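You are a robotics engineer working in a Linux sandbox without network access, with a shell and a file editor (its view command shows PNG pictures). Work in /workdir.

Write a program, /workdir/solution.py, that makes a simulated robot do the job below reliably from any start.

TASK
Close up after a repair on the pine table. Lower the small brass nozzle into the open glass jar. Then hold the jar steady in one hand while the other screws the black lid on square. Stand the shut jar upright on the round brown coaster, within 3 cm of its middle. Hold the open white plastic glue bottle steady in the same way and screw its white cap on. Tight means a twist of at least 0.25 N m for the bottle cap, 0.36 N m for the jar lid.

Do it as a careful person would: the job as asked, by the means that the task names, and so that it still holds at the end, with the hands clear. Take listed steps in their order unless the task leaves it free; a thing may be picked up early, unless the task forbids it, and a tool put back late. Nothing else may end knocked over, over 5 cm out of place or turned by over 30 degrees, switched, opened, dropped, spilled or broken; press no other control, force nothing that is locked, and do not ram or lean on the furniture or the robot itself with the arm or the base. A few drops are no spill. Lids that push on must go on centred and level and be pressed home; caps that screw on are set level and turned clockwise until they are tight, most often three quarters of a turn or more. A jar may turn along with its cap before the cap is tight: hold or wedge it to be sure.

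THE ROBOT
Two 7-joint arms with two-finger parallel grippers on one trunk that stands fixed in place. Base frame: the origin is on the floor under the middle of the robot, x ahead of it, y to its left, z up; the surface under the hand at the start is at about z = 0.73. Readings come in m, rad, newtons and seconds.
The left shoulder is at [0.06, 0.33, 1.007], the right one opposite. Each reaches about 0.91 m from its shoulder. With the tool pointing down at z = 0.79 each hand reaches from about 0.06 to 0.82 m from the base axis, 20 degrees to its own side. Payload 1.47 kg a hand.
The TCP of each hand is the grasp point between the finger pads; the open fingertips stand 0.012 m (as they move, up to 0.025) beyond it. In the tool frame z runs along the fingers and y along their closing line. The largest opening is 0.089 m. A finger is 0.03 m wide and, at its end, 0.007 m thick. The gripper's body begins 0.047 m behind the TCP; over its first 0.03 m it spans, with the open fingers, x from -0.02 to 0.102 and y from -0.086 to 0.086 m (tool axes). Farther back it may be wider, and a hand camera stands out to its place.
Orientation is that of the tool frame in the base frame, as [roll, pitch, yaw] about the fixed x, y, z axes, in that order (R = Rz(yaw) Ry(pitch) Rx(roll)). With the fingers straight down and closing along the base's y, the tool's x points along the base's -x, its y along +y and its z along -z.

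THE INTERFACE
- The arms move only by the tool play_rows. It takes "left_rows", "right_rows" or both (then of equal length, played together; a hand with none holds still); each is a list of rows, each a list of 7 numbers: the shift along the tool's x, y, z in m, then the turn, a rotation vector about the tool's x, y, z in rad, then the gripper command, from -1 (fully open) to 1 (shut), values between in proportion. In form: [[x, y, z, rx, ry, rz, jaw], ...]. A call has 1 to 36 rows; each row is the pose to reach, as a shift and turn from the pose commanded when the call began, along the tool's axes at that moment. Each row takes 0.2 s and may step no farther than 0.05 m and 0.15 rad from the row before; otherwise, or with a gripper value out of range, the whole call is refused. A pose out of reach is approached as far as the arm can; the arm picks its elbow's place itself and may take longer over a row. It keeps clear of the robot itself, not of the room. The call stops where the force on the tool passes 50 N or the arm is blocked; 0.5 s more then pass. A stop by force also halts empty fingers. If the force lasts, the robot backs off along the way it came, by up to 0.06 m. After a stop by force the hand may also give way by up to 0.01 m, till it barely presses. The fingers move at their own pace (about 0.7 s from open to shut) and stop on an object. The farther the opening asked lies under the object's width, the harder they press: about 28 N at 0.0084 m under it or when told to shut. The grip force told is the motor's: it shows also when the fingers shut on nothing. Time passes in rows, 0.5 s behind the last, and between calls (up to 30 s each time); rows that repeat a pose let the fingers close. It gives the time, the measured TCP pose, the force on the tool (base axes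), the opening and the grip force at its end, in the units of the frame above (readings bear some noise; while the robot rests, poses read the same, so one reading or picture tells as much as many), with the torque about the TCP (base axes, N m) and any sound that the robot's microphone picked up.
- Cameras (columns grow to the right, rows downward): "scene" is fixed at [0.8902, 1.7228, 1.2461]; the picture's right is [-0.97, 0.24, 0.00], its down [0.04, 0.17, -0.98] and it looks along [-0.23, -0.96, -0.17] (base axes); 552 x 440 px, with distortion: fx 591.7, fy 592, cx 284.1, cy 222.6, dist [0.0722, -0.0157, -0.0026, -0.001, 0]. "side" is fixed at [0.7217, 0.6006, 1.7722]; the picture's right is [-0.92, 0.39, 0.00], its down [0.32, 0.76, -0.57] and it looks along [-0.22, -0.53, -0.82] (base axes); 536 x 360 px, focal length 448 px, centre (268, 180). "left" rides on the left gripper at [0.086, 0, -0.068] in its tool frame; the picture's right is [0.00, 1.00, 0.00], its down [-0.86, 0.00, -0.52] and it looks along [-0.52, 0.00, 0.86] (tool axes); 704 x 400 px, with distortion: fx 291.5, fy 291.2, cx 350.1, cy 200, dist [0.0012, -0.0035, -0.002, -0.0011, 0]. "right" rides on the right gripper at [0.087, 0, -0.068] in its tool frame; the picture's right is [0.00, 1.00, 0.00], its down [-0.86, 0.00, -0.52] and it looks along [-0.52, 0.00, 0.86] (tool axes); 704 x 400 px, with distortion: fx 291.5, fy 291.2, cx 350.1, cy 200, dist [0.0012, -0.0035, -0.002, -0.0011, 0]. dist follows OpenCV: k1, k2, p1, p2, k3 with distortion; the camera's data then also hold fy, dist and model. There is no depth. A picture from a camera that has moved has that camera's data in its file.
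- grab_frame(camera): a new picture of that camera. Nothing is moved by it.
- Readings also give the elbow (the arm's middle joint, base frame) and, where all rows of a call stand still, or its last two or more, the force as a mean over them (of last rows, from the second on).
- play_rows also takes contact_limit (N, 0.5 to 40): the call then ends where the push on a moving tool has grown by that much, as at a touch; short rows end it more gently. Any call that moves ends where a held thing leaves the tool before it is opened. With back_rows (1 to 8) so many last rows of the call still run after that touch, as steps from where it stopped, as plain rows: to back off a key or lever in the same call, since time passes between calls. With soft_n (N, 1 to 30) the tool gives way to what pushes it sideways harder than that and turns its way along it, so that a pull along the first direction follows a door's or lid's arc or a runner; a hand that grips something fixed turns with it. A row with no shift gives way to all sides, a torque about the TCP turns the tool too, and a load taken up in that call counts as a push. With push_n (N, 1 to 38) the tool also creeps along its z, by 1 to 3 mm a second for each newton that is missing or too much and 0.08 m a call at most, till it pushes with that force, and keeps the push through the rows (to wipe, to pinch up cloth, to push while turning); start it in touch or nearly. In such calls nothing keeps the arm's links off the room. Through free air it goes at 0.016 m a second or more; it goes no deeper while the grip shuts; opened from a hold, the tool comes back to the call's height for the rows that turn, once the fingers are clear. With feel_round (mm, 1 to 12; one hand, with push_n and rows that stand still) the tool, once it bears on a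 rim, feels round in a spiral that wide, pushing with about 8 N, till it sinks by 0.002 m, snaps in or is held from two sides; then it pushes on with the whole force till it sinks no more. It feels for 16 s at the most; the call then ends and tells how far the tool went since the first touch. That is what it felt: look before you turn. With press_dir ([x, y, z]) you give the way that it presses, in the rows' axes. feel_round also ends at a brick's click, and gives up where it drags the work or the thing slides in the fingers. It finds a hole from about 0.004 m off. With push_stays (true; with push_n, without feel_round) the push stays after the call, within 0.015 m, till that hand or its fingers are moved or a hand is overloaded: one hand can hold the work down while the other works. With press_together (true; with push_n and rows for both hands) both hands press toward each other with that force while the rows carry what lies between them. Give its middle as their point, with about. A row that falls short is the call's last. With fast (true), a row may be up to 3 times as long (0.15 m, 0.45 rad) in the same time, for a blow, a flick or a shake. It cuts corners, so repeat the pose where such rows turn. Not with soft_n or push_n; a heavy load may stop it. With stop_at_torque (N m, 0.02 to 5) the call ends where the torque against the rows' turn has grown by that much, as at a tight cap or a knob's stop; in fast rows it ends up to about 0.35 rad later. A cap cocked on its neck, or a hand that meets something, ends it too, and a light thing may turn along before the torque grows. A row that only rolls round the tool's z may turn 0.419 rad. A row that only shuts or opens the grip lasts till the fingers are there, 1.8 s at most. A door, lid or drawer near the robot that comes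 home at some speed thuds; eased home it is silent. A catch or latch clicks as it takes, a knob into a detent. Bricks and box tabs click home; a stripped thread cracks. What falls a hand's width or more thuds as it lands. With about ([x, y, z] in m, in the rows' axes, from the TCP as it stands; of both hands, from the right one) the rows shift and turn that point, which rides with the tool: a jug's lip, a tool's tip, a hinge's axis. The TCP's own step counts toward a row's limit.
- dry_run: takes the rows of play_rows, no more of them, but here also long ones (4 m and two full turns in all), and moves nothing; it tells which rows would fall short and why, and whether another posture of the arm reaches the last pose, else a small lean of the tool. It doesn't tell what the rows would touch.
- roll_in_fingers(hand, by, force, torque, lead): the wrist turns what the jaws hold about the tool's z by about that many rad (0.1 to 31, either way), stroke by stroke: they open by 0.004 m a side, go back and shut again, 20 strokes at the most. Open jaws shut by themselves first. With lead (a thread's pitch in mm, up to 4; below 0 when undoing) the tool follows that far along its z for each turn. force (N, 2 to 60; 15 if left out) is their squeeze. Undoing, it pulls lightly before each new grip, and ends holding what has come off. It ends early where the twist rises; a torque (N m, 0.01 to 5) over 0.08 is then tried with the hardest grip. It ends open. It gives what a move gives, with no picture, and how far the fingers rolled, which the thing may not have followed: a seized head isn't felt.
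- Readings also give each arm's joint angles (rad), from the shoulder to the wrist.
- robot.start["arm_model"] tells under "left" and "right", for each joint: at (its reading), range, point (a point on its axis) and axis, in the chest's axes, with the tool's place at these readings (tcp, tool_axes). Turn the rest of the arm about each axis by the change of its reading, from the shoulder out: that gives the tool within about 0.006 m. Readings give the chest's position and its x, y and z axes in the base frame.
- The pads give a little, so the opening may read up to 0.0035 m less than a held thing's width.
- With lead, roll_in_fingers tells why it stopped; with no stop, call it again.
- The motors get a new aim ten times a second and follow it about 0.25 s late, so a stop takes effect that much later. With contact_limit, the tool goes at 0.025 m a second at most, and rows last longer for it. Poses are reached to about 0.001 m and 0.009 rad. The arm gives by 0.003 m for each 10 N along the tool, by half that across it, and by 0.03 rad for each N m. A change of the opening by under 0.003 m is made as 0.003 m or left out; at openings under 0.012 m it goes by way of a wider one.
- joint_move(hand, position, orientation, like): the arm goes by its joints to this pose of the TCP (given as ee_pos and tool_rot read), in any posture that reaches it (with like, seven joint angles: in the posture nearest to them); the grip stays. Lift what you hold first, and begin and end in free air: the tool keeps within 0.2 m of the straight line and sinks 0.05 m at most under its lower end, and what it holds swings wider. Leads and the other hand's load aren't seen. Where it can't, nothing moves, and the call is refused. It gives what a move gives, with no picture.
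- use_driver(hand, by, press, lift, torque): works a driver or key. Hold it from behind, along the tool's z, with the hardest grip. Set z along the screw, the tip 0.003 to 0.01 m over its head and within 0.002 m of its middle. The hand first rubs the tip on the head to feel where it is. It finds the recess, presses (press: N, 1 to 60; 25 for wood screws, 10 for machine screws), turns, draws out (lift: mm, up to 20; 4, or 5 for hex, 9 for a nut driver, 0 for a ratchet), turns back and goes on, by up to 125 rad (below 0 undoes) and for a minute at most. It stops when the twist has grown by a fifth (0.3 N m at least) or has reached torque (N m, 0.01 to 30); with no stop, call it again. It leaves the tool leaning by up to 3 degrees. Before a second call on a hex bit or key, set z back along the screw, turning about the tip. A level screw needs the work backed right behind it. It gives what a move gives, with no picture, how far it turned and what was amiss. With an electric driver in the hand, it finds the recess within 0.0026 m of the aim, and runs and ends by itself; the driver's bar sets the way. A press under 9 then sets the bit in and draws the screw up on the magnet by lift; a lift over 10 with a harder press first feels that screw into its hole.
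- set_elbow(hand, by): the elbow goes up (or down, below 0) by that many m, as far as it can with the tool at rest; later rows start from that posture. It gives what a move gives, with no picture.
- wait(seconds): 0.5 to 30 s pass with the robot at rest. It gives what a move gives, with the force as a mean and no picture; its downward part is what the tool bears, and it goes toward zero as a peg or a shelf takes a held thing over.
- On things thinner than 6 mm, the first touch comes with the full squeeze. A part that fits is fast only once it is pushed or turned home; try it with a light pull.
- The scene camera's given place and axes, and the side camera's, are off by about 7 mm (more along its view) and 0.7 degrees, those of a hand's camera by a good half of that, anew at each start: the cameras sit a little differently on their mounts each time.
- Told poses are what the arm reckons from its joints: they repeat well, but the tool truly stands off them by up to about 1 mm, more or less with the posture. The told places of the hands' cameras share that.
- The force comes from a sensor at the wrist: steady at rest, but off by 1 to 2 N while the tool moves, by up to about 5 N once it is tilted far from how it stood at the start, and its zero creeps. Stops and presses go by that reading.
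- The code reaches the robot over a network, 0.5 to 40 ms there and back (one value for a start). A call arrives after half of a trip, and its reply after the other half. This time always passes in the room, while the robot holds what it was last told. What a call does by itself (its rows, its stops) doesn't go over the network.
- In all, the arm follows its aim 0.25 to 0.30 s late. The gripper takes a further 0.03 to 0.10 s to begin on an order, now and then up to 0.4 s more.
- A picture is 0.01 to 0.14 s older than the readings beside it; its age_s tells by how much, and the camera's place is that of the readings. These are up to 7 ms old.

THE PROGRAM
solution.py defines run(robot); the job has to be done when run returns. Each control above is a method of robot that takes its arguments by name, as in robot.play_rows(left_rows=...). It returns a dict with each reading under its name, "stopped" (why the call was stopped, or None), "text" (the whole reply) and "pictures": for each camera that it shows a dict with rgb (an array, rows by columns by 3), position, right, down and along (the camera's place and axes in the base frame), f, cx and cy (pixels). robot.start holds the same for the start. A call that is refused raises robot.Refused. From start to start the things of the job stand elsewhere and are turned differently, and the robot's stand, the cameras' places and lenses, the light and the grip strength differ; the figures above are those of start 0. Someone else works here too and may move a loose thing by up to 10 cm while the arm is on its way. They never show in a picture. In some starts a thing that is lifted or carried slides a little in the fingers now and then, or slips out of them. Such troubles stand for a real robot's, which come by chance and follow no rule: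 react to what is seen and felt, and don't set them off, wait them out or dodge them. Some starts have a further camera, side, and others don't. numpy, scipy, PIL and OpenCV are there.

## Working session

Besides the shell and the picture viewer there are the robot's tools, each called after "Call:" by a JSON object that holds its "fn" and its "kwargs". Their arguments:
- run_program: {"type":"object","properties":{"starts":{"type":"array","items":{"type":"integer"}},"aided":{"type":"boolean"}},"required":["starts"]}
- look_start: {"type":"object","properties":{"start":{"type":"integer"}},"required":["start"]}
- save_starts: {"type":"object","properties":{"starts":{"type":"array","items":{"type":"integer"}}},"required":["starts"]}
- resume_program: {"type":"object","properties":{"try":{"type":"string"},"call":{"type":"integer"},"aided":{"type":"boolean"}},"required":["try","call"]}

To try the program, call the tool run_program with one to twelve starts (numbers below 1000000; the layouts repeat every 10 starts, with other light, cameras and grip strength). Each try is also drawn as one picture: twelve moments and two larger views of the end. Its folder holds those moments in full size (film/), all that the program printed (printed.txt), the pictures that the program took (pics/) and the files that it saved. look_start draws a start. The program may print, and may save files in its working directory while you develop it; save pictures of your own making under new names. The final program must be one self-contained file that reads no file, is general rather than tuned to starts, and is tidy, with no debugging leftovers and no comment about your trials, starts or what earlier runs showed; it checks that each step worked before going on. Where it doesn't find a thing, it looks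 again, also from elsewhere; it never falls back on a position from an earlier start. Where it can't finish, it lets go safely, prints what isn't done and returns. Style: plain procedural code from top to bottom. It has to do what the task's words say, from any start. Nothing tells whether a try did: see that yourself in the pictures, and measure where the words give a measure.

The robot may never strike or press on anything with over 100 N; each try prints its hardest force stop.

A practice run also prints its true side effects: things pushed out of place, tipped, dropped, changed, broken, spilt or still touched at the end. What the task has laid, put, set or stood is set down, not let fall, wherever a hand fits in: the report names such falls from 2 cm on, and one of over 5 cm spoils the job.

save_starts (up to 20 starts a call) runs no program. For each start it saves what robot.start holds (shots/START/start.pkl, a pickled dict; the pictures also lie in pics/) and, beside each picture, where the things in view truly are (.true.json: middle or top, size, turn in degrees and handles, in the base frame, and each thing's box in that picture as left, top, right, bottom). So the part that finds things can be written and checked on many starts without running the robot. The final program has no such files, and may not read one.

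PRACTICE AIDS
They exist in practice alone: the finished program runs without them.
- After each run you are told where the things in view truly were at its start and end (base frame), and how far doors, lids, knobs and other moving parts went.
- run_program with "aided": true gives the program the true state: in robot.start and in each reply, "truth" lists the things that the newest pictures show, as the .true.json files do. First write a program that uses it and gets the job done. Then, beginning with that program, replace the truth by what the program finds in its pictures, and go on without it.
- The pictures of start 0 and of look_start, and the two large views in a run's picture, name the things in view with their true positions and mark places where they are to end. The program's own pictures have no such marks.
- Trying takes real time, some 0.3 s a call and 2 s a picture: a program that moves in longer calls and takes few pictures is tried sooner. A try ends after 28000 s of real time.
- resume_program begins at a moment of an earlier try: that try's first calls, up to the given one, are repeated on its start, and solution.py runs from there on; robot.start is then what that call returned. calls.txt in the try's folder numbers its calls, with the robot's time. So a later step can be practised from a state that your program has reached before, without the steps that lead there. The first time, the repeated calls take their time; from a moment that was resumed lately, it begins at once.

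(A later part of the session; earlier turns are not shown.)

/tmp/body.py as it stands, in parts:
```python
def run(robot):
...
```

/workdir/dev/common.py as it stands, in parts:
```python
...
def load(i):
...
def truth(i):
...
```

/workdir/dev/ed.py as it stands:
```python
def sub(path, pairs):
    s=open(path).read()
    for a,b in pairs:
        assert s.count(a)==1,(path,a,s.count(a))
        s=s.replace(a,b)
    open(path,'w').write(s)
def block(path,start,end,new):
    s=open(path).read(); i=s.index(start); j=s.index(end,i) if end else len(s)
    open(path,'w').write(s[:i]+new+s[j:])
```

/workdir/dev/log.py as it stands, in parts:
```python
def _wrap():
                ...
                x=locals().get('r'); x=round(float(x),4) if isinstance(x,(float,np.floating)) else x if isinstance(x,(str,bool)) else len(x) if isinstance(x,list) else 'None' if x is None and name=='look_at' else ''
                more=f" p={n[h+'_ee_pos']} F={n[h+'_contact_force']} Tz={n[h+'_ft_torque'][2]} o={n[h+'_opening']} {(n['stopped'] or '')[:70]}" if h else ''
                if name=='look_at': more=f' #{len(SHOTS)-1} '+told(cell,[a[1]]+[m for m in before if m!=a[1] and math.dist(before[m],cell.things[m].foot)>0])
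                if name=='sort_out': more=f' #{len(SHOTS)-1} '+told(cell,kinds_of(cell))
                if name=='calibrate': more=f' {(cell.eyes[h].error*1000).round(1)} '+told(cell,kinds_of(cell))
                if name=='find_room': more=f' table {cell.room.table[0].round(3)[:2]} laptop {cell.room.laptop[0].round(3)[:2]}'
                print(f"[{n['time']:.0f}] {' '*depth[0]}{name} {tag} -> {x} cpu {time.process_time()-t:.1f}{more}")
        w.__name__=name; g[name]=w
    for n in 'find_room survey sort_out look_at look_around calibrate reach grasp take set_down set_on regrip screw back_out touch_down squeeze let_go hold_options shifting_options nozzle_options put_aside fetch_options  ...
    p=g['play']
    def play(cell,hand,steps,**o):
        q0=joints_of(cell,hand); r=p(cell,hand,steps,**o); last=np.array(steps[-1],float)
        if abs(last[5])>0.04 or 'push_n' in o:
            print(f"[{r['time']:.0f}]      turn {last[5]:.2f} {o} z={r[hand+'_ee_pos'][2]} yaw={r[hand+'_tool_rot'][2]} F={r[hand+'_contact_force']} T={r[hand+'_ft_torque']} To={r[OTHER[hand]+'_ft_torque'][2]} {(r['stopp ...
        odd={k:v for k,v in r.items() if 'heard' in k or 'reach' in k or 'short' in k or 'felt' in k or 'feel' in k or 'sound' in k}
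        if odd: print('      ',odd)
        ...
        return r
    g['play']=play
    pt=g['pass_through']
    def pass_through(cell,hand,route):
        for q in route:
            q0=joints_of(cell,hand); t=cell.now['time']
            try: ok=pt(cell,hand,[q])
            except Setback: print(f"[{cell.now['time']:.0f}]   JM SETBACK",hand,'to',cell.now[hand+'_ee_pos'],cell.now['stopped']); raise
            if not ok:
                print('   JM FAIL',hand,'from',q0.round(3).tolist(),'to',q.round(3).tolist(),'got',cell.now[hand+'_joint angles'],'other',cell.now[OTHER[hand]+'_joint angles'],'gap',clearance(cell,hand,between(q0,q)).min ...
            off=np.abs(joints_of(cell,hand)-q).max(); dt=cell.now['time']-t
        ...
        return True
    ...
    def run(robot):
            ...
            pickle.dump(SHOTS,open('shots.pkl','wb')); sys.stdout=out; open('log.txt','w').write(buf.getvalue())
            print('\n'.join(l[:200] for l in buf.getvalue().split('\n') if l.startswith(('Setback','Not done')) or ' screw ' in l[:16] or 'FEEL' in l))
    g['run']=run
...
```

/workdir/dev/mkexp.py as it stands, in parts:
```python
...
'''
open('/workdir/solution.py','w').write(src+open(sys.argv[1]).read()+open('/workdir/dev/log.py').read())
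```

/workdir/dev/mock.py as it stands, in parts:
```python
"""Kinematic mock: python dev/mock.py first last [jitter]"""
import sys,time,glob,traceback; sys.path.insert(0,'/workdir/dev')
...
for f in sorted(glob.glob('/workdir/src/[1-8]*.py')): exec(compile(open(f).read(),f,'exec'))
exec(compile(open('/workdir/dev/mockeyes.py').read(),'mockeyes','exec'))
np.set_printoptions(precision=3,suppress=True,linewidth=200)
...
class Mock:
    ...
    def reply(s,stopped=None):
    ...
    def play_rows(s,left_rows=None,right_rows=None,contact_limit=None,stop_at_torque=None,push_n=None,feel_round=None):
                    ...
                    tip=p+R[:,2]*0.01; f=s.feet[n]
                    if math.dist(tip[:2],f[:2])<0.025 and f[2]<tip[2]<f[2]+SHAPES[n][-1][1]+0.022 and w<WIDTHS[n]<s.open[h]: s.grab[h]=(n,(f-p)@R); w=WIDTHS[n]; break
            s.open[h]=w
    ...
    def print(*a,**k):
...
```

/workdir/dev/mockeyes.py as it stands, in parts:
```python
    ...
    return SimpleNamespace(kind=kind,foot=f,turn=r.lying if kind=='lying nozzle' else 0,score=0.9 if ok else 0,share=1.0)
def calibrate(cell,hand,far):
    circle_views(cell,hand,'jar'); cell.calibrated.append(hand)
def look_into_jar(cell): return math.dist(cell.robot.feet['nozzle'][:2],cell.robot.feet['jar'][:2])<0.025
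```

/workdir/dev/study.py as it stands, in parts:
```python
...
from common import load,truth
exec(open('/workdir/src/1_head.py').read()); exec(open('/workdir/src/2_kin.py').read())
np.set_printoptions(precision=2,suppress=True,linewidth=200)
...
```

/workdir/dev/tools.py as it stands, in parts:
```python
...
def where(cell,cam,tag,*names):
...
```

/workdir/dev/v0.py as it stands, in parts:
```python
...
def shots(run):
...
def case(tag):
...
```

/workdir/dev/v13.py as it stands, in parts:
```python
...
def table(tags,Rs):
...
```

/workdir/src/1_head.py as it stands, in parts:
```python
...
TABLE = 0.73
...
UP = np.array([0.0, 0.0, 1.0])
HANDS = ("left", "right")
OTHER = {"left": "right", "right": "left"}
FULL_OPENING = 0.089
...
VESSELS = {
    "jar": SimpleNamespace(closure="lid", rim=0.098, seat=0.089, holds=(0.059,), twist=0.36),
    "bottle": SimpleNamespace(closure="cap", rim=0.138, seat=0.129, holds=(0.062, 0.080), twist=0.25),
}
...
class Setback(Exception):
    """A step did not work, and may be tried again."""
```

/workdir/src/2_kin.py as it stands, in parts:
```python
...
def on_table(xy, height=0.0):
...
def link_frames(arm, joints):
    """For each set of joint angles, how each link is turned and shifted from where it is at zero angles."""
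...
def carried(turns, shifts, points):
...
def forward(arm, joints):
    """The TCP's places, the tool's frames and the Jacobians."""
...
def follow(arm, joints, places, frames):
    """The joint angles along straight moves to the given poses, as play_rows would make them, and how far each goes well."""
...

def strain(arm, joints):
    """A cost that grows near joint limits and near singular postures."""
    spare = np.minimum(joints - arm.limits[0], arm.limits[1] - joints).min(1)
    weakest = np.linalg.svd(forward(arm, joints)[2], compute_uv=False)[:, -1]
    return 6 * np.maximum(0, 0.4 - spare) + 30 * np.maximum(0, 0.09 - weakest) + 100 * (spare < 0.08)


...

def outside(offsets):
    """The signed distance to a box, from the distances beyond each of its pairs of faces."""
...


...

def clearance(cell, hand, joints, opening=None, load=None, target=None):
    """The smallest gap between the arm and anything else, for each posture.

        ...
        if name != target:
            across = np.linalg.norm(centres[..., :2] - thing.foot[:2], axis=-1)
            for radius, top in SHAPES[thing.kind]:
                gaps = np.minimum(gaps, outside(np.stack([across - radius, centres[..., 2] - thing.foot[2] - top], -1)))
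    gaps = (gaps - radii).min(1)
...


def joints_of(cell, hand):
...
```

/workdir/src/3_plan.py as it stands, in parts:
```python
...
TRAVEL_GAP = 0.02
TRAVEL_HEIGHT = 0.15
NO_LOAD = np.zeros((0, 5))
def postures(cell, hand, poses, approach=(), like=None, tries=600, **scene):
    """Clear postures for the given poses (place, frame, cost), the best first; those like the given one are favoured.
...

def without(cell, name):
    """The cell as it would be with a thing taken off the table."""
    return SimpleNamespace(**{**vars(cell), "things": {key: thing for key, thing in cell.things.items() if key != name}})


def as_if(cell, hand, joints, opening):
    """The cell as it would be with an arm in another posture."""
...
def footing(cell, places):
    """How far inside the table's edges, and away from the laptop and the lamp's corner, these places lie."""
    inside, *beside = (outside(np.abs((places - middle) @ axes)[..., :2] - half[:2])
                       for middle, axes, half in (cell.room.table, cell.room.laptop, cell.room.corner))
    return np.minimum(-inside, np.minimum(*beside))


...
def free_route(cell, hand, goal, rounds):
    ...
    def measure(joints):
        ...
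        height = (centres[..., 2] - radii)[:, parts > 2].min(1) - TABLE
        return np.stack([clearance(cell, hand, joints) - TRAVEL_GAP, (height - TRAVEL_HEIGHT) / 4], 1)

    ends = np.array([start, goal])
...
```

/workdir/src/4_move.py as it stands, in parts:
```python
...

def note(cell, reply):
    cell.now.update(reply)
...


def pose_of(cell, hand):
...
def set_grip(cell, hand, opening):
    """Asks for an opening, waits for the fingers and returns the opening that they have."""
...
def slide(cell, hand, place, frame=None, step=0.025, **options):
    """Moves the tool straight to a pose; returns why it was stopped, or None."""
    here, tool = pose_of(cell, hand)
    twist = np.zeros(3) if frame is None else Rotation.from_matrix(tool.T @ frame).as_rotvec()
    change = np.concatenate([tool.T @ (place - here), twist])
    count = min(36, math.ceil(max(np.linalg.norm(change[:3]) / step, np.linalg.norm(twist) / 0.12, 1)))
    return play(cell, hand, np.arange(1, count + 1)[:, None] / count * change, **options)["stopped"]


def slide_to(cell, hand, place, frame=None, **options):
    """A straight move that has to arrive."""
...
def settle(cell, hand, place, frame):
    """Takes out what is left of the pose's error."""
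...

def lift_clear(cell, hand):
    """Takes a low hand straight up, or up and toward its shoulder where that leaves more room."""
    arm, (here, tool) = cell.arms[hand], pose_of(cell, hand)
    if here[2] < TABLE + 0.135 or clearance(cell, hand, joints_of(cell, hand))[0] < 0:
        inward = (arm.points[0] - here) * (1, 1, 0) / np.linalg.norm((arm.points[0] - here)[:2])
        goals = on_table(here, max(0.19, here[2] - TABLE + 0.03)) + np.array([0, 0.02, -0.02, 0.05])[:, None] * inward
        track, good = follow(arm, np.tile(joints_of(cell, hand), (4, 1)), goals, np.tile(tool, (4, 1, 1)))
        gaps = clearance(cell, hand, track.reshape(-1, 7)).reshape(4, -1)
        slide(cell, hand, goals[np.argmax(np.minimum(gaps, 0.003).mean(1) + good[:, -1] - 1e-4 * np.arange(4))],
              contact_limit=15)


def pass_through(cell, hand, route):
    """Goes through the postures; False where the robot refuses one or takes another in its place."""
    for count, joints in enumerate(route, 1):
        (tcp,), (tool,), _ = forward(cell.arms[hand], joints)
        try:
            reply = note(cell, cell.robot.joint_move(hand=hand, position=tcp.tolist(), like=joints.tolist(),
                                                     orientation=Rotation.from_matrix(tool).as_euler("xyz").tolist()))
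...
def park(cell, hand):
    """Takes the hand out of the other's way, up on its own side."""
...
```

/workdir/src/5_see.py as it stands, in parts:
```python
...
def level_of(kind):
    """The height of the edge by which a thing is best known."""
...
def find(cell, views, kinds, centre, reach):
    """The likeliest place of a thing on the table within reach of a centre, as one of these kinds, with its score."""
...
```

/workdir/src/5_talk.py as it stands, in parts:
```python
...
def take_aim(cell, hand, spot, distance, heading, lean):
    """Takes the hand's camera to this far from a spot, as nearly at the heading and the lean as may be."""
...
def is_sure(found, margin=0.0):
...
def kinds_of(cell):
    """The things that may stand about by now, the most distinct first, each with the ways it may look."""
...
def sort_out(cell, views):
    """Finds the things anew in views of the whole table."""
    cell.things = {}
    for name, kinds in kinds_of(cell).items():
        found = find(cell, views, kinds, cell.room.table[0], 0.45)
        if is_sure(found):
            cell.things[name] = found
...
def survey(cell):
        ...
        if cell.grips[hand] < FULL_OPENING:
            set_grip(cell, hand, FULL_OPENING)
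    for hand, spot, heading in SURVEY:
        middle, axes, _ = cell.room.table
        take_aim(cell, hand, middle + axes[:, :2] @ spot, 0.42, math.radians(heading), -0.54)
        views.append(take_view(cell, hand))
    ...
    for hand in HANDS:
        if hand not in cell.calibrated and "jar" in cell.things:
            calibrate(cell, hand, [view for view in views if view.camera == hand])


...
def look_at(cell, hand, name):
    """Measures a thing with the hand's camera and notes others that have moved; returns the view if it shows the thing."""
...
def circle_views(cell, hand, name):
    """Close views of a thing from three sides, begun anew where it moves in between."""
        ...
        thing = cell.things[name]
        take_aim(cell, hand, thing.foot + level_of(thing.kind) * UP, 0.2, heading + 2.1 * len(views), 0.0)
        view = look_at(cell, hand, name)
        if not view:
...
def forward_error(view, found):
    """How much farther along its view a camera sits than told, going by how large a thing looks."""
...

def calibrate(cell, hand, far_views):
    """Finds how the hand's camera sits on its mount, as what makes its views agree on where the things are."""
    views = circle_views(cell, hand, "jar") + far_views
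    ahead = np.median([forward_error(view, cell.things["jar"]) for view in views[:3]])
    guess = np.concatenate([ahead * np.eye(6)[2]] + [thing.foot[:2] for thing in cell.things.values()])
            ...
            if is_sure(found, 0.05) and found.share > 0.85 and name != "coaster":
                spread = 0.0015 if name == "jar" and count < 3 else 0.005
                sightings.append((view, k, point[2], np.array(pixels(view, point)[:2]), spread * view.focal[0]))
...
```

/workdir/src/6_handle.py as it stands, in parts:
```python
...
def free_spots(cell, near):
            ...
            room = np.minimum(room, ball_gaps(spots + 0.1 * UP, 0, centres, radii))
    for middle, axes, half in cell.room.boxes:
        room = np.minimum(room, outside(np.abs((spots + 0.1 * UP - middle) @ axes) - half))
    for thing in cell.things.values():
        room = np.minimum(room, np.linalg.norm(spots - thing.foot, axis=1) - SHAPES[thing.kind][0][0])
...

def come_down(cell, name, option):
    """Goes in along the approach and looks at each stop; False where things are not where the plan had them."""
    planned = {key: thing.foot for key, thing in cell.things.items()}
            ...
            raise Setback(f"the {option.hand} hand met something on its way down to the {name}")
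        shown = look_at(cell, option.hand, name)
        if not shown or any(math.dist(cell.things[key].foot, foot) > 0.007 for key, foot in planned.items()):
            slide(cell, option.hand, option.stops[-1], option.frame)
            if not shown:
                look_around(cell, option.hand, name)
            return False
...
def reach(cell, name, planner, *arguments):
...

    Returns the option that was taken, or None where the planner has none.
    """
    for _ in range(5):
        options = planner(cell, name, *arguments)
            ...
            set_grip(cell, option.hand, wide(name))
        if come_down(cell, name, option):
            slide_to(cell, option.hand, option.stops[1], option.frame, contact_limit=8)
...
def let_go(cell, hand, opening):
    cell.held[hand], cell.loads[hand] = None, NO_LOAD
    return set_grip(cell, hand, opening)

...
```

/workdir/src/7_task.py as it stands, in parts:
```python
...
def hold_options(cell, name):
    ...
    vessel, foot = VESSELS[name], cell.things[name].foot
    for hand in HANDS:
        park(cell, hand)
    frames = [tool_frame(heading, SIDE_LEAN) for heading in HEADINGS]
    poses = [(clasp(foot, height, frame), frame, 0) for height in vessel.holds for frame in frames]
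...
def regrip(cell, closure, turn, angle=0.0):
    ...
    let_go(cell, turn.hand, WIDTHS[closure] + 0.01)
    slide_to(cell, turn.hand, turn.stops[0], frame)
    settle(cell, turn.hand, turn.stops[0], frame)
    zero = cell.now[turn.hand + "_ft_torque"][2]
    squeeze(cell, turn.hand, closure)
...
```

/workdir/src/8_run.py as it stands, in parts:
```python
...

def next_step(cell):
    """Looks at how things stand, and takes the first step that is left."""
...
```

```bash
cd /workdir && cp -r src dev/src_022 && python - <<'E'
import sys; sys.path.insert(0,'dev')
from ed import sub, block
sub('src/2_kin.py',[('''def strain(arm, joints):
    """A cost that grows near joint limits and near singular postures."""
    spare = np.minimum(joints - arm.limits[0], arm.limits[1] - joints).min(1)
    weakest = np.linalg.svd(forward(arm, joints)[2], compute_uv=False)[:, -1]
    return 6 * np.maximum(0, 0.4 - spare) + 30 * np.maximum(0, 0.09 - weakest) + 100 * (spare < 0.08)
''','''def droop(arm, joints):
    """How far the elbow hangs below the wrist; joint_move lifts an elbow that hangs low, to a place of its own."""
    turns, shifts = link_frames(arm, joints)
    return (carried(turns[:, 5], shifts[:, 5], arm.points[5]) - carried(turns[:, 3], shifts[:, 3], arm.points[3]))[:, 2]


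def strain(arm, joints):
    """A cost that grows near joint limits, near singular postures and with a low elbow."""
    spare = np.minimum(joints - arm.limits[0], arm.limits[1] - joints).min(1)
    weakest, low = np.linalg.svd(forward(arm, joints)[2], compute_uv=False)[:, -1], droop(arm, joints)
    return (6 * np.maximum(0, 0.4 - spare) + 30 * np.maximum(0, 0.09 - weakest) + 10 * np.maximum(0, low - 0.08)
            + 100 * ((spare < 0.08) | (low > 0.16)))
''')])
sub('src/3_plan.py',[('''def without(cell, name):
    """The cell as it would be with a thing taken off the table."""
    return SimpleNamespace(**{**vars(cell), "things": {key: thing for key, thing in cell.things.items() if key != name}})
''','''def without(cell, *names):
    """The cell as it would be with these things taken off the table."""
    return SimpleNamespace(**{**vars(cell), "things": {key: cell.things[key] for key in cell.things if key not in names}})
'''),
('''        return np.stack([clearance(cell, hand, joints) - TRAVEL_GAP, (height - TRAVEL_HEIGHT) / 4], 1)
''','''        return np.stack([clearance(cell, hand, joints) - TRAVEL_GAP, (height - TRAVEL_HEIGHT) / 4,
                         (0.15 - droop(arm, joints)) / 4], 1)
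''')])
sub('src/4_move.py',[('''        cell.held[hand], cell.loads[hand] = None, NO_LOAD
        raise Setback(f"the {name} slipped''','''        here, tool = pose_of(cell, hand)
        below = on_table(here + tool @ cell.loads[hand][:, :3].mean(0))
        cell.things[name] = SimpleNamespace(kind=kinds_of(cell)[name][0], foot=below, turn=0.0)
        cell.held[hand], cell.loads[hand] = None, NO_LOAD
        raise Setback(f"the {name} slipped''')])
block('src/4_move.py','def lift_clear','def pass_through','''def lift_clear(cell, hand):
    """Takes a hand that is among the things up, straight or at a slant, as far as the arm stays clear of the room."""
    arm, (here, tool), joints = cell.arms[hand], pose_of(cell, hand), joints_of(cell, hand)
    bare = without(cell, *cell.things)
    if here[2] > TABLE + 0.135 and clearance(cell, hand, joints)[0] >= min(0, clearance(bare, hand, joints)[0]):
        return
    inward = (arm.points[0] - here) * (1, 1, 0) / np.linalg.norm((arm.points[0] - here)[:2])
    slants = np.array([(0, 0, 0), (0.02, 0, 0), (-0.02, 0, 0), (0.05, 0, 0), (0, 0.03, 0), (0, -0.03, 0)])
    goals = on_table(here, max(0.19, here[2] - TABLE + 0.03)) + slants @ (inward, np.cross(UP, inward), UP)
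    track, good = follow(arm, np.tile(joints, (len(goals), 1)), goals, np.tile(tool, (len(goals), 1, 1)))
    gaps = clearance(cell, hand, track.reshape(-1, 7)).reshape(good.shape)
    room = clearance(bare, hand, np.vstack([joints, *track]), target="table")
    parts = np.cumprod(good & (room[1:] > min(room[0], 0) - 0.001).reshape(good.shape), axis=1).mean(1)
    best = np.argmax(np.minimum(gaps, 0.003).mean(1) + 0.01 * parts - 1e-4 * np.arange(len(goals)))
    slide(cell, hand, here + parts[best] * (goals[best] - here), contact_limit=15)


''')
sub('src/7_task.py',[('''    slide_to(cell, turn.hand, turn.stops[0], frame)
    settle(cell, turn.hand, turn.stops[0], frame)
    zero''','''    slide(cell, turn.hand, pose_of(cell, turn.hand)[0], frame)
    settle(cell, turn.hand, turn.stops[0], frame)
    zero''')])
sub('src/6_handle.py',[('''def come_down(cell, name, option):
    """Goes in along the approach and looks at each stop; False where things are not where the plan had them."""''',
'''def come_down(cell, name, option, doubted):
    """Goes in along the approach and looks at each stop; False where things are not where the plan had them."""'''),
('''        shown = look_at(cell, option.hand, name)
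        if not shown or any(math.dist(cell.things[key].foot, foot) > 0.007 for key, foot in planned.items()):
            slide(cell, option.hand, option.stops[-1], option.frame)
            if not shown:
''','''        lost = not look_at(cell, option.hand, name) and doubted
        if lost or any(math.dist(cell.things[key].foot, foot) > 0.007 for key, foot in planned.items()):
            slide(cell, option.hand, option.stops[-1], option.frame)
            if lost:
'''),
('''    Returns the option that was taken, or None where the planner has none.
    """
    for _ in range(5):''','''    A thing that doesn't show from the approach is trusted to be in its place once it has been seen there from
    elsewhere, or while the other hand holds it. Returns the option taken, or None where the planner has none.
    """
    for count in range(5):'''),
('''        if come_down(cell, name, option):''','''        if come_down(cell, name, option, count < 2 and (name not in VESSELS or cell.grips[OTHER[option.hand]] > 0)):''')])
sub('src/5_talk.py',[('''    cell.things = {}
    for name, kinds in kinds_of(cell).items():
        found = find(cell, views, kinds, cell.room.table[0], 0.45)
''','''    before, cell.things = cell.things, {}
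    for name, kinds in kinds_of(cell).items():
        found = find(cell, views, kinds, cell.room.table[0], 0.45)
        if name in before and name in cell.shut:
            unmoved = find(cell, views, kinds, on_table(before[name].foot), 0.02)
            found = unmoved if is_sure(unmoved) and unmoved.score > found.score - 0.15 else found
''')])
sub('dev/mock.py',[('f[:2])<0.025 and f[2]<tip[2]','f[:2])<0.035 and f[2]<tip[2]')])
sub('dev/log.py',[("cell.now[hand+'_ee_pos'],cell.now['stopped']); raise","cell.now[hand+'_ee_pos'],cell.now['stopped'],'from',q0.round(3).tolist(),'to',q.round(3).tolist(),'got',cell.now[hand+'_joint angles']); raise"),
("""    g['play']=play
""","""    g['play']=play
    nt=g['note']
    def note(cell,reply):
        for l in reply['text'].split(chr(10)):
            if 'leant' in l or 'hardest press' in l: print('   LEANT',reply['time'],l[:200],reply['left_joint angles'],reply['right_joint angles'])
        return nt(cell,reply)
    g['note']=note
"""),("or 'FEEL' in l))","or 'FEEL' in l or 'LEANT' in l))"),("look_into_jar make_room","look_into_jar lift_clear make_room")])
E
(OMP_NUM_THREADS=1 timeout 560 python dev/mock.py 0 4 > /tmp/m0.txt 2>&1 &  OMP_NUM_THREADS=1 timeout 560 python dev/mock.py 5 9 > /tmp/m1.txt 2>&1; wait); cat /tmp/m0.txt /tmp/m1.txt
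```

```text
0 OK  end sim 362s calls 198 pics 40 cpu 172s ['jar: left screws, stroke 1.91, hold heading 120', 'carry jar', 'bottle: left screws, stroke 2.10, hold heading 0', 'Setback: no clear way was found for the right arm.', 'Setback: no clear way was found for the right arm.', 'Setback: no clear way was found for the right arm.'] 
1 OK  end sim 355s calls 194 pics 37 cpu 119s ['jar: left screws, stroke 2.10, hold heading 120', 'carry jar', 'bottle: left screws, stroke 2.10, hold heading 15'] 
2 OK  end sim 343s calls 192 pics 37 cpu 81s ['jar: left screws, stroke 1.91, hold heading 165', 'carry jar', 'bottle: right screws, stroke 2.10, hold heading -135'] 
3 OK  end sim 331s calls 186 pics 37 cpu 62s ['jar: right screws, stroke 1.34, hold heading -120', 'carry jar', 'bottle: right screws, stroke 2.10, hold heading -105'] 
5 OK  end sim 354s calls 200 pics 37 cpu 173s ['jar: left screws, stroke 1.15, hold heading 120', 'carry jar', 'bottle: left screws, stroke 2.10, hold heading 105'] 
6 OK  end sim 352s calls 197 pics 37 cpu 118s ['jar: left screws, stroke 1.15, hold heading 105', 'carry jar', 'bottle: left screws, stroke 2.10, hold heading 105'] 
7 OK  end sim 355s calls 195 pics 37 cpu 122s ['jar: right screws, stroke 1.91, hold heading -30', 'carry jar', 'bottle: left screws, stroke 2.10, hold heading 105'] 
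```

```bash
cd /workdir && cat > dev/dbg.py <<'E'
"""python dev/dbg.py i jitter : run the mock, dump the state at each setback"""
import sys,pickle
argv=sys.argv; __name__='dbg'
exec(open('/workdir/dev/mock.py').read())
i=int(argv[1]); jitter=int(argv[2]); N=[0]
def attempt(action, cell, *arguments):
    try: action(cell,*arguments)
    except Setback as e:
        print('SETBACK',e,[f.name for f in traceback.extract_tb(e.__traceback__)])
        d={k:v for k,v in vars(cell).items() if k not in('robot','first_views','steps')}; d['now']={k:v for k,v in d['now'].items() if k!='pictures'}
        d['robot']=SimpleNamespace(start={k:v for k,v in cell.robot.start.items() if 'joint' in k})
        pickle.dump(SimpleNamespace(**d),open(f'/tmp/cell_{i}_{N[0]}.pkl','wb')); N[0]+=1
        if N[0]>=int(argv[3]): sys.exit()
        return False
    return True
r=Mock(i,jitter); run(r); print('end',r.log)
E
(OMP_NUM_THREADS=1 timeout 560 python dev/dbg.py 0 0 1 > /tmp/m0.txt 2>&1 &  (OMP_NUM_THREADS=1 timeout 250 python dev/dbg.py 34 2 1;OMP_NUM_THREADS=1 timeout 250 python dev/dbg.py 38 2 1) > /tmp/m1.txt 2>&1; wait); cat /tmp/m0.txt /tmp/m1.txt
```

```text
Next: lower the nozzle into the jar.
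Next: screw the lid on the jar.
Next: stand the jar on the coaster.
Next: screw the cap on the bottle.
SETBACK no clear way was found for the right arm ['attempt', 'next_step', 'survey', 'take_aim', 'travel', 'park', 'travel']
SETBACK no clear posture was found ['attempt', 'next_step', 'survey', 'calibrate', 'circle_views', 'take_aim', 'travel']
SETBACK no clear posture was found ['attempt', 'next_step', 'survey', 'calibrate', 'circle_views', 'take_aim', 'travel']
```

```bash
cd /workdir && cat > dev/dl.py <<'E'
import sys,pickle,glob,time
for f in sorted(glob.glob('/workdir/src/[1-8]*.py')): exec(compile(open(f).read(),f,'exec'))
np.set_printoptions(precision=3,suppress=True,linewidth=200)
def getcell(n): return pickle.load(open(f'/tmp/cell_{n}.pkl','rb'))
def why(cell,hand,q,**scene):
    q=np.atleast_2d(q); out={}
    far=as_if(cell,OTHER[hand],np.array([0,0,0,0.5,0,1,0.]),0.05)
    nob=SimpleNamespace(**{**vars(far),'things':{},'room':SimpleNamespace(boxes=[])})
    out['self/table']=clearance(nob,hand,q,**scene)
    out['partner']=clearance(SimpleNamespace(**{**vars(nob),'now':cell.now}),hand,q,**scene)
    for n,b in zip('laptop screen wall back lamp platform mast'.split(),cell.room.boxes): out[n]=clearance(SimpleNamespace(**{**vars(nob),'room':SimpleNamespace(boxes=[b])}),hand,q,**scene)
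    for n,t in cell.things.items(): out[n]=clearance(SimpleNamespace(**{**vars(nob),'things':{n:t}}),hand,q,**scene)
    return {k:v.round(3).tolist() for k,v in out.items() if (v<out['self/table']-1e-4).any() or k=='self/table'}
E
python - <<'E'
exec(open('/workdir/dev/dl.py').read())
c=getcell('0_0')
for h in HANDS:
    q=joints_of(c,h); print(h,q,pose_of(c,h)[0],pose_of(c,h)[1][:,2],droop(c.arms[h],q),why(c,h,q))
print({n:t.foot for n,t in c.things.items()})
for n in ('34_0','38_0'):
    c=getcell(n); print({n:t.foot for n,t in c.things.items()}, c.calibrated)
    for h in HANDS:
        q=joints_of(c,h); print(h,q,pose_of(c,h)[0],pose_of(c,h)[1][:,2],droop(c.arms[h],q),why(c,h,q))
print(c.arms['right'].limits)
E
```

```text
left [-0.73   0.636  1.228  1.387 -0.138  1.817 -2.115] [0.514 0.202 1.048] [-0.445 -0.257 -0.858] [0.047] {'self/table': [0.162], 'partner': [0.031], 'mast': [0.129]}
right [ 1.215  0.978 -0.313  1.31  -1.683  0.947  2.348] [0.605 0.221 0.901] [ 0.996  0.    -0.087] [-0.154] {'self/table': [0.12], 'partner': [0.031], 'wall': [0.104], 'mast': [0.019], 'bottle': [0.042]}
{'jar': array([ 0.864, -0.317,  0.738]), 'bottle': array([0.653, 0.221, 0.73 ]), 'coaster': array([ 0.876, -0.319,  0.73 ])}
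{'lid': array([ 0.328, -0.089,  0.73 ]), 'jar': array([ 0.501, -0.259,  0.73 ]), 'bottle': array([0.266, 0.128, 0.73 ]), 'coaster': array([ 0.818, -0.386,  0.73 ]), 'cap': array([0.305, 0.2  , 0.73 ]), 'nozzle': array([ 0.264, -0.213,  0.73 ])} []
left [-0.107  0.33   0.461  1.417  0.045  1.935 -2.767] [0.467 0.183 1.048] [-0.514 -0.    -0.858] [0.027] {'self/table': [0.123], 'mast': [0.101]}
right [-0.553 -0.941  0.399  2.489  0.32   1.555  1.256] [ 0.3  -0.31  1.04] [ 0. -0. -1.] [0.068] {'self/table': [0.099], 'wall': [0.059], 'mast': [0.034]}
{'lid': array([ 0.312, -0.001,  0.73 ]), 'jar': array([ 0.5  , -0.276,  0.73 ]), 'bottle': array([0.275, 0.102, 0.73 ]), 'coaster': array([ 0.874, -0.311,  0.73 ]), 'cap': array([0.308, 0.199, 0.73 ]), 'nozzle': array([ 0.424, -0.019,  0.73 ])} []
left [-0.186  0.35   0.565  1.412  0.018  1.935 -2.74 ] [0.468 0.183 1.048] [-0.514  0.    -0.858] [0.029] {'self/table': [0.124], 'mast': [0.102]}
right [-0.795 -0.619  0.486  2.314  0.279  1.397 -2.009] [ 0.38 -0.38  1.04] [-0. -0. -1.] [0.014] {'self/table': [0.135], 'wall': [0.03], 'mast': [0.049]}
[[-3.054 -2.025 -3.054 -0.052 -3.054 -1.658 -3.054]
 [ 3.054  2.059  3.054  3.159  3.054  3.107  3.054]]
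```

```bash
cd /workdir && cat dev/v13.py | head -50; cat dev/v0.py | head -60
```

```text
"""all close looks at a thing: score and error"""
from v0 import *
import v0
def looks(name,runs=None,most=14):
    out=[]
    for f in sorted(glob.glob('/workdir/runs/*/shots.pkl')):
        run=os.path.basename(os.path.dirname(f))
        if int(run[:3])<13 or os.path.getsize(f)<5e6: continue
        run=run.replace('_start','s')
        if runs and run not in runs: continue
        seen=[]
        for k,s in enumerate(shots(run)):
            if s['tag']==name and name in s['things'] and name in s['truth']:
                sig=np.r_[s['pic']['position'],np.array(s['pic']['along'])*.2,len(s['things'][name]['kind'])]
                if all(np.abs(sig-o).max()>0.015 for o in seen) and len(seen)<most: seen.append(sig); out.append(f'{run}:{k}')
    return out
def evaluate(tags,name,tweak=None):
    R=[]
    for tag in tags:
        cell,v,s=case(tag); kd=cell.things[name].kind; c=on_table(s['truth'][name]['centre']); c[2]=cell.things[name].foot[2]
        if tweak: tweak(v,s)
        f=find(cell,[v],[kd],c+(.003,-.002,0),0.016); R.append((f.score,f.share,*((f.foot-c)[:2]*1000),kd.startswith('shut'),any(s['held'].values())))
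    return np.array(R)
def table(tags,Rs):
    for k,t in enumerate(tags): print(f"{t:10} {'shut' if Rs[0][k,4] else '    '} {'held' if Rs[0][k,5] else '    '}",' | '.join(f'{R[k,0]:.2f}/{R[k,1]:.1f} {R[k,2]:5.1f} {R[k,3]:5.1f}' for R in Rs))
    for R in Rs: e=np.hypot(R[:,2],R[:,3]); print('score pct',np.percentile(R[:,0],[0,10,50]).round(2),'err',np.percentile(e,[50,80,95,100]).round(1))
if __name__=='__main__': exec(sys.argv[1])
import sys,time,glob,pickle,os; sys.path.insert(0,'/workdir/dev')
from common import load,truth
for f in sorted(glob.glob('/workdir/src/[1-8]*.py')): exec(compile(open(f).read(),f,'exec'))
np.set_printoptions(precision=4,suppress=True,linewidth=200)
S0=load(0); ARMS={h:make_arm(S0,h) for h in HANDS}; _SH={}
def shots(run):
    if run not in _SH: _SH[run]=pickle.load(open(glob.glob('/workdir/runs/'+(run.replace('s','_start') if 's' in run else run+'_*')+'/shots.pkl')[0],'rb'))
    return _SH[run]
def case(tag):
    run,k=tag.split(':')[:2]; s=shots(run)[int(k)]
    cell=SimpleNamespace(now=s['state'],arms=ARMS,loads=s['loads'],eyes={h:SimpleNamespace(error=s['error']) for h in HANDS},room=SimpleNamespace(**s['room']),things={n:SimpleNamespace(**t) for n,t in s['things'].items()})
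    return cell,make_view(cell,s['cam'],s['pic']),s
def sheet(t,n,sc=1):
    t=list(t)
    while len(t)%n: t.append(t[0]*0)
    im=np.vstack([np.hstack(t[k:k+n]) for k in range(0,len(t),n)]); cv2.imwrite('/workdir/dev/a.png',cv2.resize(im,None,fx=sc,fy=sc,interpolation=cv2.INTER_AREA))
def show(tags,n=4,size=400,kind=None,zoom=1,gamma=0.7,reach=0.016):
    t=[]
    for tag in tags:
        cell,v,s=case(tag); name=(tag.split(':')+[s['tag']])[2]; kd=kind or (cell.things[name].kind if name in cell.things else name)
        c=on_table(s['truth'][name]['centre']) if name in s['truth'] else cell.things[name].foot
        if name in cell.things: c[2]=cell.things[name].foot[2]
        f=find(cell,[v],[kd],c,reach); v=uncluttered(v,kd)
        top=f.foot+{'bottle':.11}.get(name,level_of(kd))*UP; u,w,z=pixels(v,top); h=291/z*{'coaster':.09,'nozzle':.035,'cap':.035,'bottle':.06}.get(name,.05)/zoom; H=size/2; sc=H/h
        lens=np.array([[v.focal[0],0,v.middle[0]],[0,v.focal[1],v.middle[1]],[0,0,1]]); rgb=cv2.undistort(s['pic']['rgb'],lens,np.array(s['pic']['dist'],float))[:,:,::-1].copy()
        rgb=((rgb/255.)**gamma*255).astype('u1'); m=np.isnan(v.planes[0]); rgb[m]=rgb[m]//2+(40,0,40)
        im=cv2.warpAffine(rgb,np.array([[sc,0,H-sc*u],[0,sc,H-sc*w]]),(size,size),flags=cv2.INTER_CUBIC)
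        for part in EDGES[kd]:
            p,_=outline(part,f.turn,f.foot+part.points.mean(0)-v.place)
            for a,b,d in zip(*pixels(v,f.foot+p)): cv2.circle(im,(int(round(H+sc*(a-u))),int(round(H+sc*(b-w)))),1,(0,255,0),-1)
        cv2.putText(im,f'{tag} {f.score:.2f} {f.share:.2f} {((f.foot-c)[:2]*1000).round(1)}',(4,14),0,.45,(0,255,255),1); t.append(im)
    sheet(t,n)
if __name__=='__main__' and len(sys.argv)>1: exec(sys.argv[1])
```

```bash
cd /workdir/dev && python - <<'E'
from v0 import *
for run in ('022s0','022s1','022s4','022s5','022s6','022s8'):
    for k,s in enumerate(shots(run)[:45]):
        if s['tag'] in('lid','cap') and s['tag'] in s['things']:
            cell,v,s=case(f'{run}:{k}'); n=s['tag']
            f=find(cell,[v],[n],cell.things[n].foot,0.016)
            print(run,k,n,s['cam'],'dist %.2f'%math.dist(v.place,f.foot),'cal %.1f'%(s['error'][2]*1000),'own %.1f'%(forward_error(v,f)*1000))
E
cd /workdir; python - <<'E'
import sys; sys.path.insert(0,'dev')
from common import truth
import math
for i in range(10):
    T={**truth(i),**truth(i+10)}
    print(i,{n:(T[n]['centre'][:2],round(math.dist(T[n]['centre'][:2],(.06,.33)),2),round(math.dist(T[n]['centre'][:2],(.06,-.33)),2)) for n in ('jar','lid','cap')})
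E
```

```text
022s0 18 lid left dist 0.24 cal 2.9 own 4.5
022s0 19 lid left dist 0.16 cal 2.9 own 4.1
022s0 31 cap left dist 0.24 cal 2.9 own 3.3
022s0 32 cap left dist 0.16 cal 2.9 own 0.3
022s1 18 lid left dist 0.25 cal -5.1 own -0.7
022s1 19 lid left dist 0.17 cal -5.1 own -1.5
022s1 29 cap left dist 0.25 cal -5.1 own -10.2
022s1 30 cap left dist 0.18 cal -5.1 own -8.7
022s1 36 cap left dist 0.25 cal -5.1 own -6.8
022s1 37 cap left dist 0.17 cal -5.1 own -7.1
022s4 18 lid right dist 0.25 cal 1.2 own 3.1
022s4 19 lid right dist 0.17 cal 1.2 own 3.7
022s5 18 lid left dist 0.25 cal -5.9 own -5.2
022s5 19 lid left dist 0.17 cal -5.9 own -7.8
022s5 31 cap left dist 0.26 cal -5.9 own -5.4
022s5 32 cap left dist 0.17 cal -5.9 own -12.3
022s6 18 lid left dist 0.25 cal -4.9 own -7.3
022s6 19 lid left dist 0.17 cal -4.9 own -6.2
022s6 37 cap left dist 0.25 cal -4.9 own -5.6
022s6 38 cap left dist 0.17 cal -4.9 own -9.0
022s8 23 lid right dist 0.25 cal -5.1 own -3.3
022s8 24 lid right dist 0.17 cal -5.1 own -4.7
0 {'jar': ([0.447, 0.036], 0.49, 0.53), 'lid': ([0.39, 0.159], 0.37, 0.59), 'cap': ([0.39, 0.359], 0.33, 0.76)}
1 {'jar': ([0.402, -0.032], 0.5, 0.45), 'lid': ([0.34, 0.109], 0.36, 0.52), 'cap': ([0.34, 0.309], 0.28, 0.7)}
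2 {'jar': ([0.35, -0.053], 0.48, 0.4), 'lid': ([0.34, 0.065], 0.39, 0.48), 'cap': ([0.34, 0.265], 0.29, 0.66)}
3 {'jar': ([0.375, -0.143], 0.57, 0.37), 'lid': ([0.212, -0.05], 0.41, 0.32), 'cap': ([0.212, 0.15], 0.24, 0.5)}
4 {'jar': ([0.439, -0.212], 0.66, 0.4), 'lid': ([0.305, 0.0], 0.41, 0.41), 'cap': ([0.305, 0.2], 0.28, 0.58)}
5 {'jar': ([0.373, -0.065], 0.5, 0.41), 'lid': ([0.29, 0.149], 0.29, 0.53), 'cap': ([0.29, 0.349], 0.23, 0.72)}
6 {'jar': ([0.436, -0.122], 0.59, 0.43), 'lid': ([0.34, 0.153], 0.33, 0.56), 'cap': ([0.34, 0.353], 0.28, 0.74)}
7 {'jar': ([0.419, -0.228], 0.66, 0.37), 'lid': ([0.39, 0.08], 0.41, 0.53), 'cap': ([0.39, 0.28], 0.33, 0.69)}
8 {'jar': ([0.462, -0.211], 0.67, 0.42), 'lid': ([0.311, 0.0], 0.41, 0.41), 'cap': ([0.311, 0.2], 0.28, 0.59)}
9 {'jar': ([0.333, -0.272], 0.66, 0.28), 'lid': ([0.39, -0.111], 0.55, 0.4), 'cap': ([0.39, 0.089], 0.41, 0.53)}
```

```bash
cd /workdir && python - <<'E'
import sys; sys.path.insert(0,'dev')
from ed import sub, block
open('src/4_move.py','a').write('''

def park_both(cell):
    """Parks both hands, the higher one first unless the other is in its way."""
    higher, lower = sorted(HANDS, key=lambda hand: -cell.now[hand + "_ee_pos"][2])
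    attempt(park, cell, higher)
    park(cell, lower)
    park(cell, higher)
''')
sub('src/4_move.py',[('''def note(cell, reply):''','''def attempt(action, cell, *arguments):
    """Carries out an action; False after a setback."""
    try:
        action(cell, *arguments)
    except (Setback, cell.robot.Refused) as setback:
        print(f"Setback: {setback}.")
        return False
    return True


def note(cell, reply):''')])
block('src/8_run.py','def attempt','def next_step','')
sub('src/8_run.py',[('''    for hand in HANDS:
        attempt(park, cell, hand)
''','''    attempt(park_both, cell)
''')])
sub('src/7_task.py',[('''    for hand in HANDS:
        park(cell, hand)
    frames =''','''    park_both(cell)
    frames =''')])
sub('src/5_talk.py',[('''            set_grip(cell, hand, FULL_OPENING)
    for hand, spot''','''            set_grip(cell, hand, FULL_OPENING)
    if cell.things:
        attempt(park_both, cell)
    for hand, spot'''),
('''        if hand not in cell.calibrated and "jar" in cell.things:
            calibrate(cell, hand, [view for view in views if view.camera == hand])
''','''        marks = [name for name in ("jar", "lid", "cap")
                 if name in cell.things and math.dist(cell.things[name].foot[:2], cell.arms[hand].points[0, :2]) < 0.68]
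        if marks and hand not in cell.calibrated:
            attempt(calibrate, cell, hand, marks[0], [view for view in views if view.camera == hand])
'''),
('''        take_aim(cell, hand, thing.foot + level_of(thing.kind) * UP, 0.2, heading + 2.1 * len(views), 0.0)
''','''        level = level_of(thing.kind)
        take_aim(cell, hand, thing.foot + level * UP, 0.26 - 0.7 * level, heading + 2.1 * len(views), 0.0)
'''),
('''def calibrate(cell, hand, far_views):
    """Finds how the hand's camera sits on its mount, as what makes its views agree on where the things are."""
    views = circle_views(cell, hand, "jar") + far_views
    ahead = np.median([forward_error(view, cell.things["jar"]) for view in views[:3]])''',
'''def calibrate(cell, hand, mark, far_views):
    """Finds how the hand's camera sits on its mount, as what makes its views agree on where the things are."""
    views = circle_views(cell, hand, mark) + far_views
    ahead = np.median([forward_error(view, cell.things[mark]) for view in views[:3]])'''),
('0.0015 if name == "jar" and count < 3','0.0015 if name == mark and count < 3')])
sub('dev/mockeyes.py',[("def calibrate(cell,hand,far):\n    circle_views(cell,hand,'jar')","def calibrate(cell,hand,mark,far):\n    circle_views(cell,hand,mark)")])
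E
(OMP_NUM_THREADS=1 timeout 570 python dev/mock.py 8 10 > /tmp/m0.txt 2>&1 &  (for i in 34 38 24 4; do OMP_NUM_THREADS=1 timeout 280 python dev/mock.py $i $i $((i>20?2:0)); done) > /tmp/m1.txt 2>&1; wait); cat /tmp/m0.txt /tmp/m1.txt
```

```text
Still running in the background as job /tmp/bash_jobs.1000/addbf17094fd (pid 6850).
```

```bash
cat /tmp/m0.txt /tmp/m1.txt; cd /workdir; nproc; uptime; cat > /tmp/prof.py <<'E'
import sys,cProfile,pstats
sys.argv=['x','4','4']; __name__='__main__'
src=open('/workdir/dev/mock.py').read()
p=cProfile.Profile(); p.enable(); exec(src); p.disable()
pstats.Stats(p).sort_stats('cumtime').print_stats(28)
E
OMP_NUM_THREADS=1 timeout 500 python /tmp/prof.py | cut -c1-170
```

```text
8 OK  end sim 365s calls 204 pics 37 cpu 147s ['jar: right screws, stroke 1.53, hold heading -105', 'carry jar', 'bottle: left screws, stroke 2.10, hold heading 135'] 
9 OK  end sim 411s calls 235 pics 42 cpu 163s ['carry lid', 'jar: right screws, stroke 1.53, hold heading -120', 'carry jar', 'bottle: left screws, stroke 2.10, hold heading 105'] 
10 OK  end sim 371s calls 203 pics 37 cpu 85s ['jar: left screws, stroke 1.72, hold heading 135', 'carry jar', 'bottle: left screws, stroke 2.10, hold heading 0'] 
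34 OK  end sim 361s calls 193 pics 37 cpu 115s ['jar: right screws, stroke 1.91, hold heading -90', 'carry jar', 'bottle: left screws, stroke 2.10, hold heading 120'] [('lid', array([ 0.329, -0.091])), ('jar', array([ 0.501, -0.256]))]
38 OK  end sim 399s calls 223 pics 42 cpu 145s ['carry lid', 'jar: right screws, stroke 1.91, hold heading -75', 'carry jar', 'bottle: left screws, stroke 2.10, hold heading 135'] [('coaster', array([ 0.872, -0.313])), ('jar', array([ 0.501, -0.275]))]
4 OK  end sim 363s calls 199 pics 37 cpu 96s ['jar: right screws, stroke 1.34, hold heading -120', 'carry jar', 'bottle: left screws, stroke 2.10, hold heading 135'] 
2
 04:11:04 up 17:38,  0 users,  load average: 1.13, 1.46, 1.35
4 OK  end sim 363s calls 199 pics 37 cpu 77s ['jar: right screws, stroke 1.34, hold heading -120', 'carry jar', 'bottle: left screws, stroke 2.10, hold heading 135'] 
         4845651 function calls (4823946 primitive calls) in 78.243 seconds

   Ordered by: cumulative time
   List reduced from 2607 to 28 due to restriction <28>

   ncalls  tottime  percall  cumtime  percall filename:lineno(function)
    525/1    0.020    0.000   78.264   78.264 {built-in method builtins.exec}
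        1    0.000    0.000   76.529   76.529 /workdir/src/8_run.py:68(run)
     19/6    0.000    0.000   76.523   12.754 /workdir/src/4_move.py:5(attempt)
        5    0.000    0.000   74.924   14.985 /workdir/src/8_run.py:40(next_step)
        9    0.001    0.000   58.623    6.514 /workdir/src/6_handle.py:83(reach)
        2    0.001    0.000   55.490   27.745 /workdir/src/7_task.py:205(close_up)
     1797    4.157    0.002   50.554    0.028 /workdir/src/2_kin.py:151(clearance)
      114    0.122    0.001   48.147    0.422 /workdir/src/3_plan.py:12(postures)
        2    0.003    0.002   46.793   23.397 /workdir/src/7_task.py:106(hold_options)
       36    0.006    0.000   46.061    1.279 /workdir/src/7_task.py:97(fetch_options)
       38    0.012    0.000   31.876    0.839 /workdir/src/7_task.py:78(turn_options)
     5391   27.715    0.005   30.748    0.006 /workdir/src/2_kin.py:145(ball_gaps)
     1125    4.167    0.004   19.739    0.018 /workdir/src/2_kin.py:69(inverse)
        5    0.002    0.000   15.110    3.022 /workdir/src/5_talk.py:81(survey)
   159072   14.100    0.000   14.100    0.000 {method 'reduce' of 'numpy.ufunc' objects}
       45    0.005    0.000   13.549    0.301 /workdir/src/4_move.py:129(travel)
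       67    0.107    0.002   13.043    0.195 /workdir/src/3_plan.py:81(free_route)
24785/19605    0.066    0.000   12.668    0.001 {built-in method builtins.all}
     9205    1.151    0.000   12.653    0.001 /workdir/src/2_kin.py:60(forward)
     1140    0.055    0.000   12.611    0.011 /workdir/src/3_plan.py:94(clear)
     1362    0.096    0.000   12.559    0.009 /workdir/src/3_plan.py:85(measure)
     2435    0.028    0.000   12.396    0.005 /workdir/src/3_plan.py:98(<genexpr>)
       27    0.003    0.000   11.463    0.425 /workdir/src/4_move.py:151(park)
    23723    0.855    0.000   11.446    0.000 /workdir/src/2_kin.py:140(outside)
       21    0.004    0.000   11.245    0.535 /workdir/src/5_talk.py:38(take_aim)
    16054    7.967    0.000   10.079    0.001 /workdir/src/2_kin.py:29(link_frames)
    41529    0.062    0.000    7.260    0.000 {method 'max' of 'numpy.ndarray' objects}
```

```bash
cd /workdir && python - <<'E'
import sys; sys.path.insert(0,'dev')
from ed import sub, block
block('src/2_kin.py','def outside','def clearance','''def outside(*offsets):
    """The signed distance to a box, from the distances beyond each of its pairs of faces."""
    return np.sqrt(sum(np.maximum(offset, 0) ** 2 for offset in offsets)) + np.minimum(np.max(offsets, 0), 0)


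def box_gaps(points, middle, axes, half):
    return outside(*(np.abs(points @ axis - middle @ axis) - reach for axis, reach in zip(axes.T, half)))


def ball_gaps(centres, radii, others, other_radii):
    """For each ball, the gap to the nearest of the others."""
    centres, others = centres.astype(np.float32), others.astype(np.float32)
    gaps = -2 * others @ np.swapaxes(centres, -1, -2)
    gaps += (centres ** 2).sum(-1)[..., None, :] + 1e-6
    gaps += (others ** 2).sum(-1)[..., None]
    np.sqrt(gaps, out=gaps)
    gaps -= other_radii[:, None].astype(np.float32)
    return gaps.min(-2) - radii


''')
sub('src/2_kin.py',[('''    for middle, axes, half in cell.room.boxes:
        gaps = np.minimum(gaps, np.where(parts > 1, outside(np.abs((centres - middle) @ axes) - half), 1.0))
''','''    for box in cell.room.boxes:
        gaps = np.minimum(gaps, np.where(parts > 1, box_gaps(centres, *box), 1.0))
'''),
('''            across = np.linalg.norm(centres[..., :2] - thing.foot[:2], axis=-1)
''','''            across = np.hypot(centres[..., 0] - thing.foot[0], centres[..., 1] - thing.foot[1])
'''),
('outside(np.stack([across - radius, centres[..., 2] - thing.foot[2] - top], -1))','outside(across - radius, centres[..., 2] - thing.foot[2] - top)')])
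sub('src/3_plan.py',[('''    inside, *beside = (outside(np.abs((places - middle) @ axes)[..., :2] - half[:2])
''','''    inside, *beside = (box_gaps(places, middle, axes, half[:2])
''')])
sub('src/6_handle.py',[('''    for middle, axes, half in cell.room.boxes:
        room = np.minimum(room, outside(np.abs((spots + 0.1 * UP - middle) @ axes) - half))
''','''    for box in cell.room.boxes:
        room = np.minimum(room, box_gaps(spots + 0.1 * UP, *box))
''')])
E
grep -n "outside(" src/*.py; (OMP_NUM_THREADS=1 timeout 500 python /tmp/prof.py | cut -c1-170 | head -32) & OMP_NUM_THREADS=1 timeout 400 python dev/dbg.py 24 2 1; wait
```

```text
src/2_kin.py:140:def outside(*offsets):
src/2_kin.py:146:    return outside(*(np.abs(points @ axis - middle @ axis) - reach for axis, reach in zip(axes.T, half)))
src/2_kin.py:176:                gaps = np.minimum(gaps, outside(across - radius, centres[..., 2] - thing.foot[2] - top))
Next: lower the nozzle into the jar.
Next: screw the lid on the jar.
Next: stand the jar on the coaster.
SETBACK no way was found to carry the jar ['attempt', 'next_step', 'stand_on_coaster', 'shift']
4 OK  end sim 363s calls 199 pics 37 cpu 57s ['jar: right screws, stroke 1.34, hold heading -120', 'carry jar', 'bottle: left screws, stroke 2.10, hold heading 135'] 
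         4754985 function calls (4733281 primitive calls) in 58.390 seconds

   Ordered by: cumulative time
   List reduced from 2614 to 28 due to restriction <28>

   ncalls  tottime  percall  cumtime  percall filename:lineno(function)
    525/1    0.024    0.000   58.400   58.400 {built-in method builtins.exec}
        1    0.000    0.000   56.949   56.949 /workdir/src/8_run.py:68(run)
     19/6    0.000    0.000   56.945    9.491 /workdir/src/4_move.py:5(attempt)
        5    0.000    0.000   55.267   11.053 /workdir/src/8_run.py:40(next_step)
        9    0.002    0.000   40.635    4.515 /workdir/src/6_handle.py:83(reach)
        2    0.001    0.000   38.737   19.369 /workdir/src/7_task.py:205(close_up)
      114    0.145    0.001   36.328    0.319 /workdir/src/3_plan.py:12(postures)
        2    0.008    0.004   31.364   15.682 /workdir/src/7_task.py:106(hold_options)
       36    0.011    0.000   30.160    0.838 /workdir/src/7_task.py:97(fetch_options)
     1125    5.533    0.005   25.572    0.023 /workdir/src/2_kin.py:69(inverse)
     1797    2.262    0.001   23.127    0.013 /workdir/src/2_kin.py:160(clearance)
       38    0.028    0.001   20.600    0.542 /workdir/src/7_task.py:78(turn_options)
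     9205    1.398    0.000   16.249    0.002 /workdir/src/2_kin.py:60(forward)
    16054   10.426    0.001   13.216    0.001 /workdir/src/2_kin.py:29(link_frames)
        5    0.002    0.000   12.997    2.599 /workdir/src/5_talk.py:81(survey)
     5391    8.812    0.002   11.670    0.002 /workdir/src/2_kin.py:149(ball_gaps)
       45    0.005    0.000   11.378    0.253 /workdir/src/4_move.py:129(travel)
       27    0.003    0.000   11.241    0.416 /workdir/src/4_move.py:151(park)
       67    0.153    0.002   10.756    0.161 /workdir/src/3_plan.py:81(free_route)
24785/19605    0.085    0.000   10.231    0.001 {built-in method builtins.all}
     1140    0.072    0.000   10.164    0.009 /workdir/src/3_plan.py:94(clear)
     1362    0.123    0.000   10.079    0.007 /workdir/src/3_plan.py:85(measure)
     2435    0.031    0.000    9.856    0.004 /workdir/src/3_plan.py:98(<genexpr>)
        7    0.003    0.000    8.249    1.178 /workdir/src/4_move.py:162(park_both)
       21    0.004    0.000    8.128    0.387 /workdir/src/5_talk.py:38(take_aim)
```

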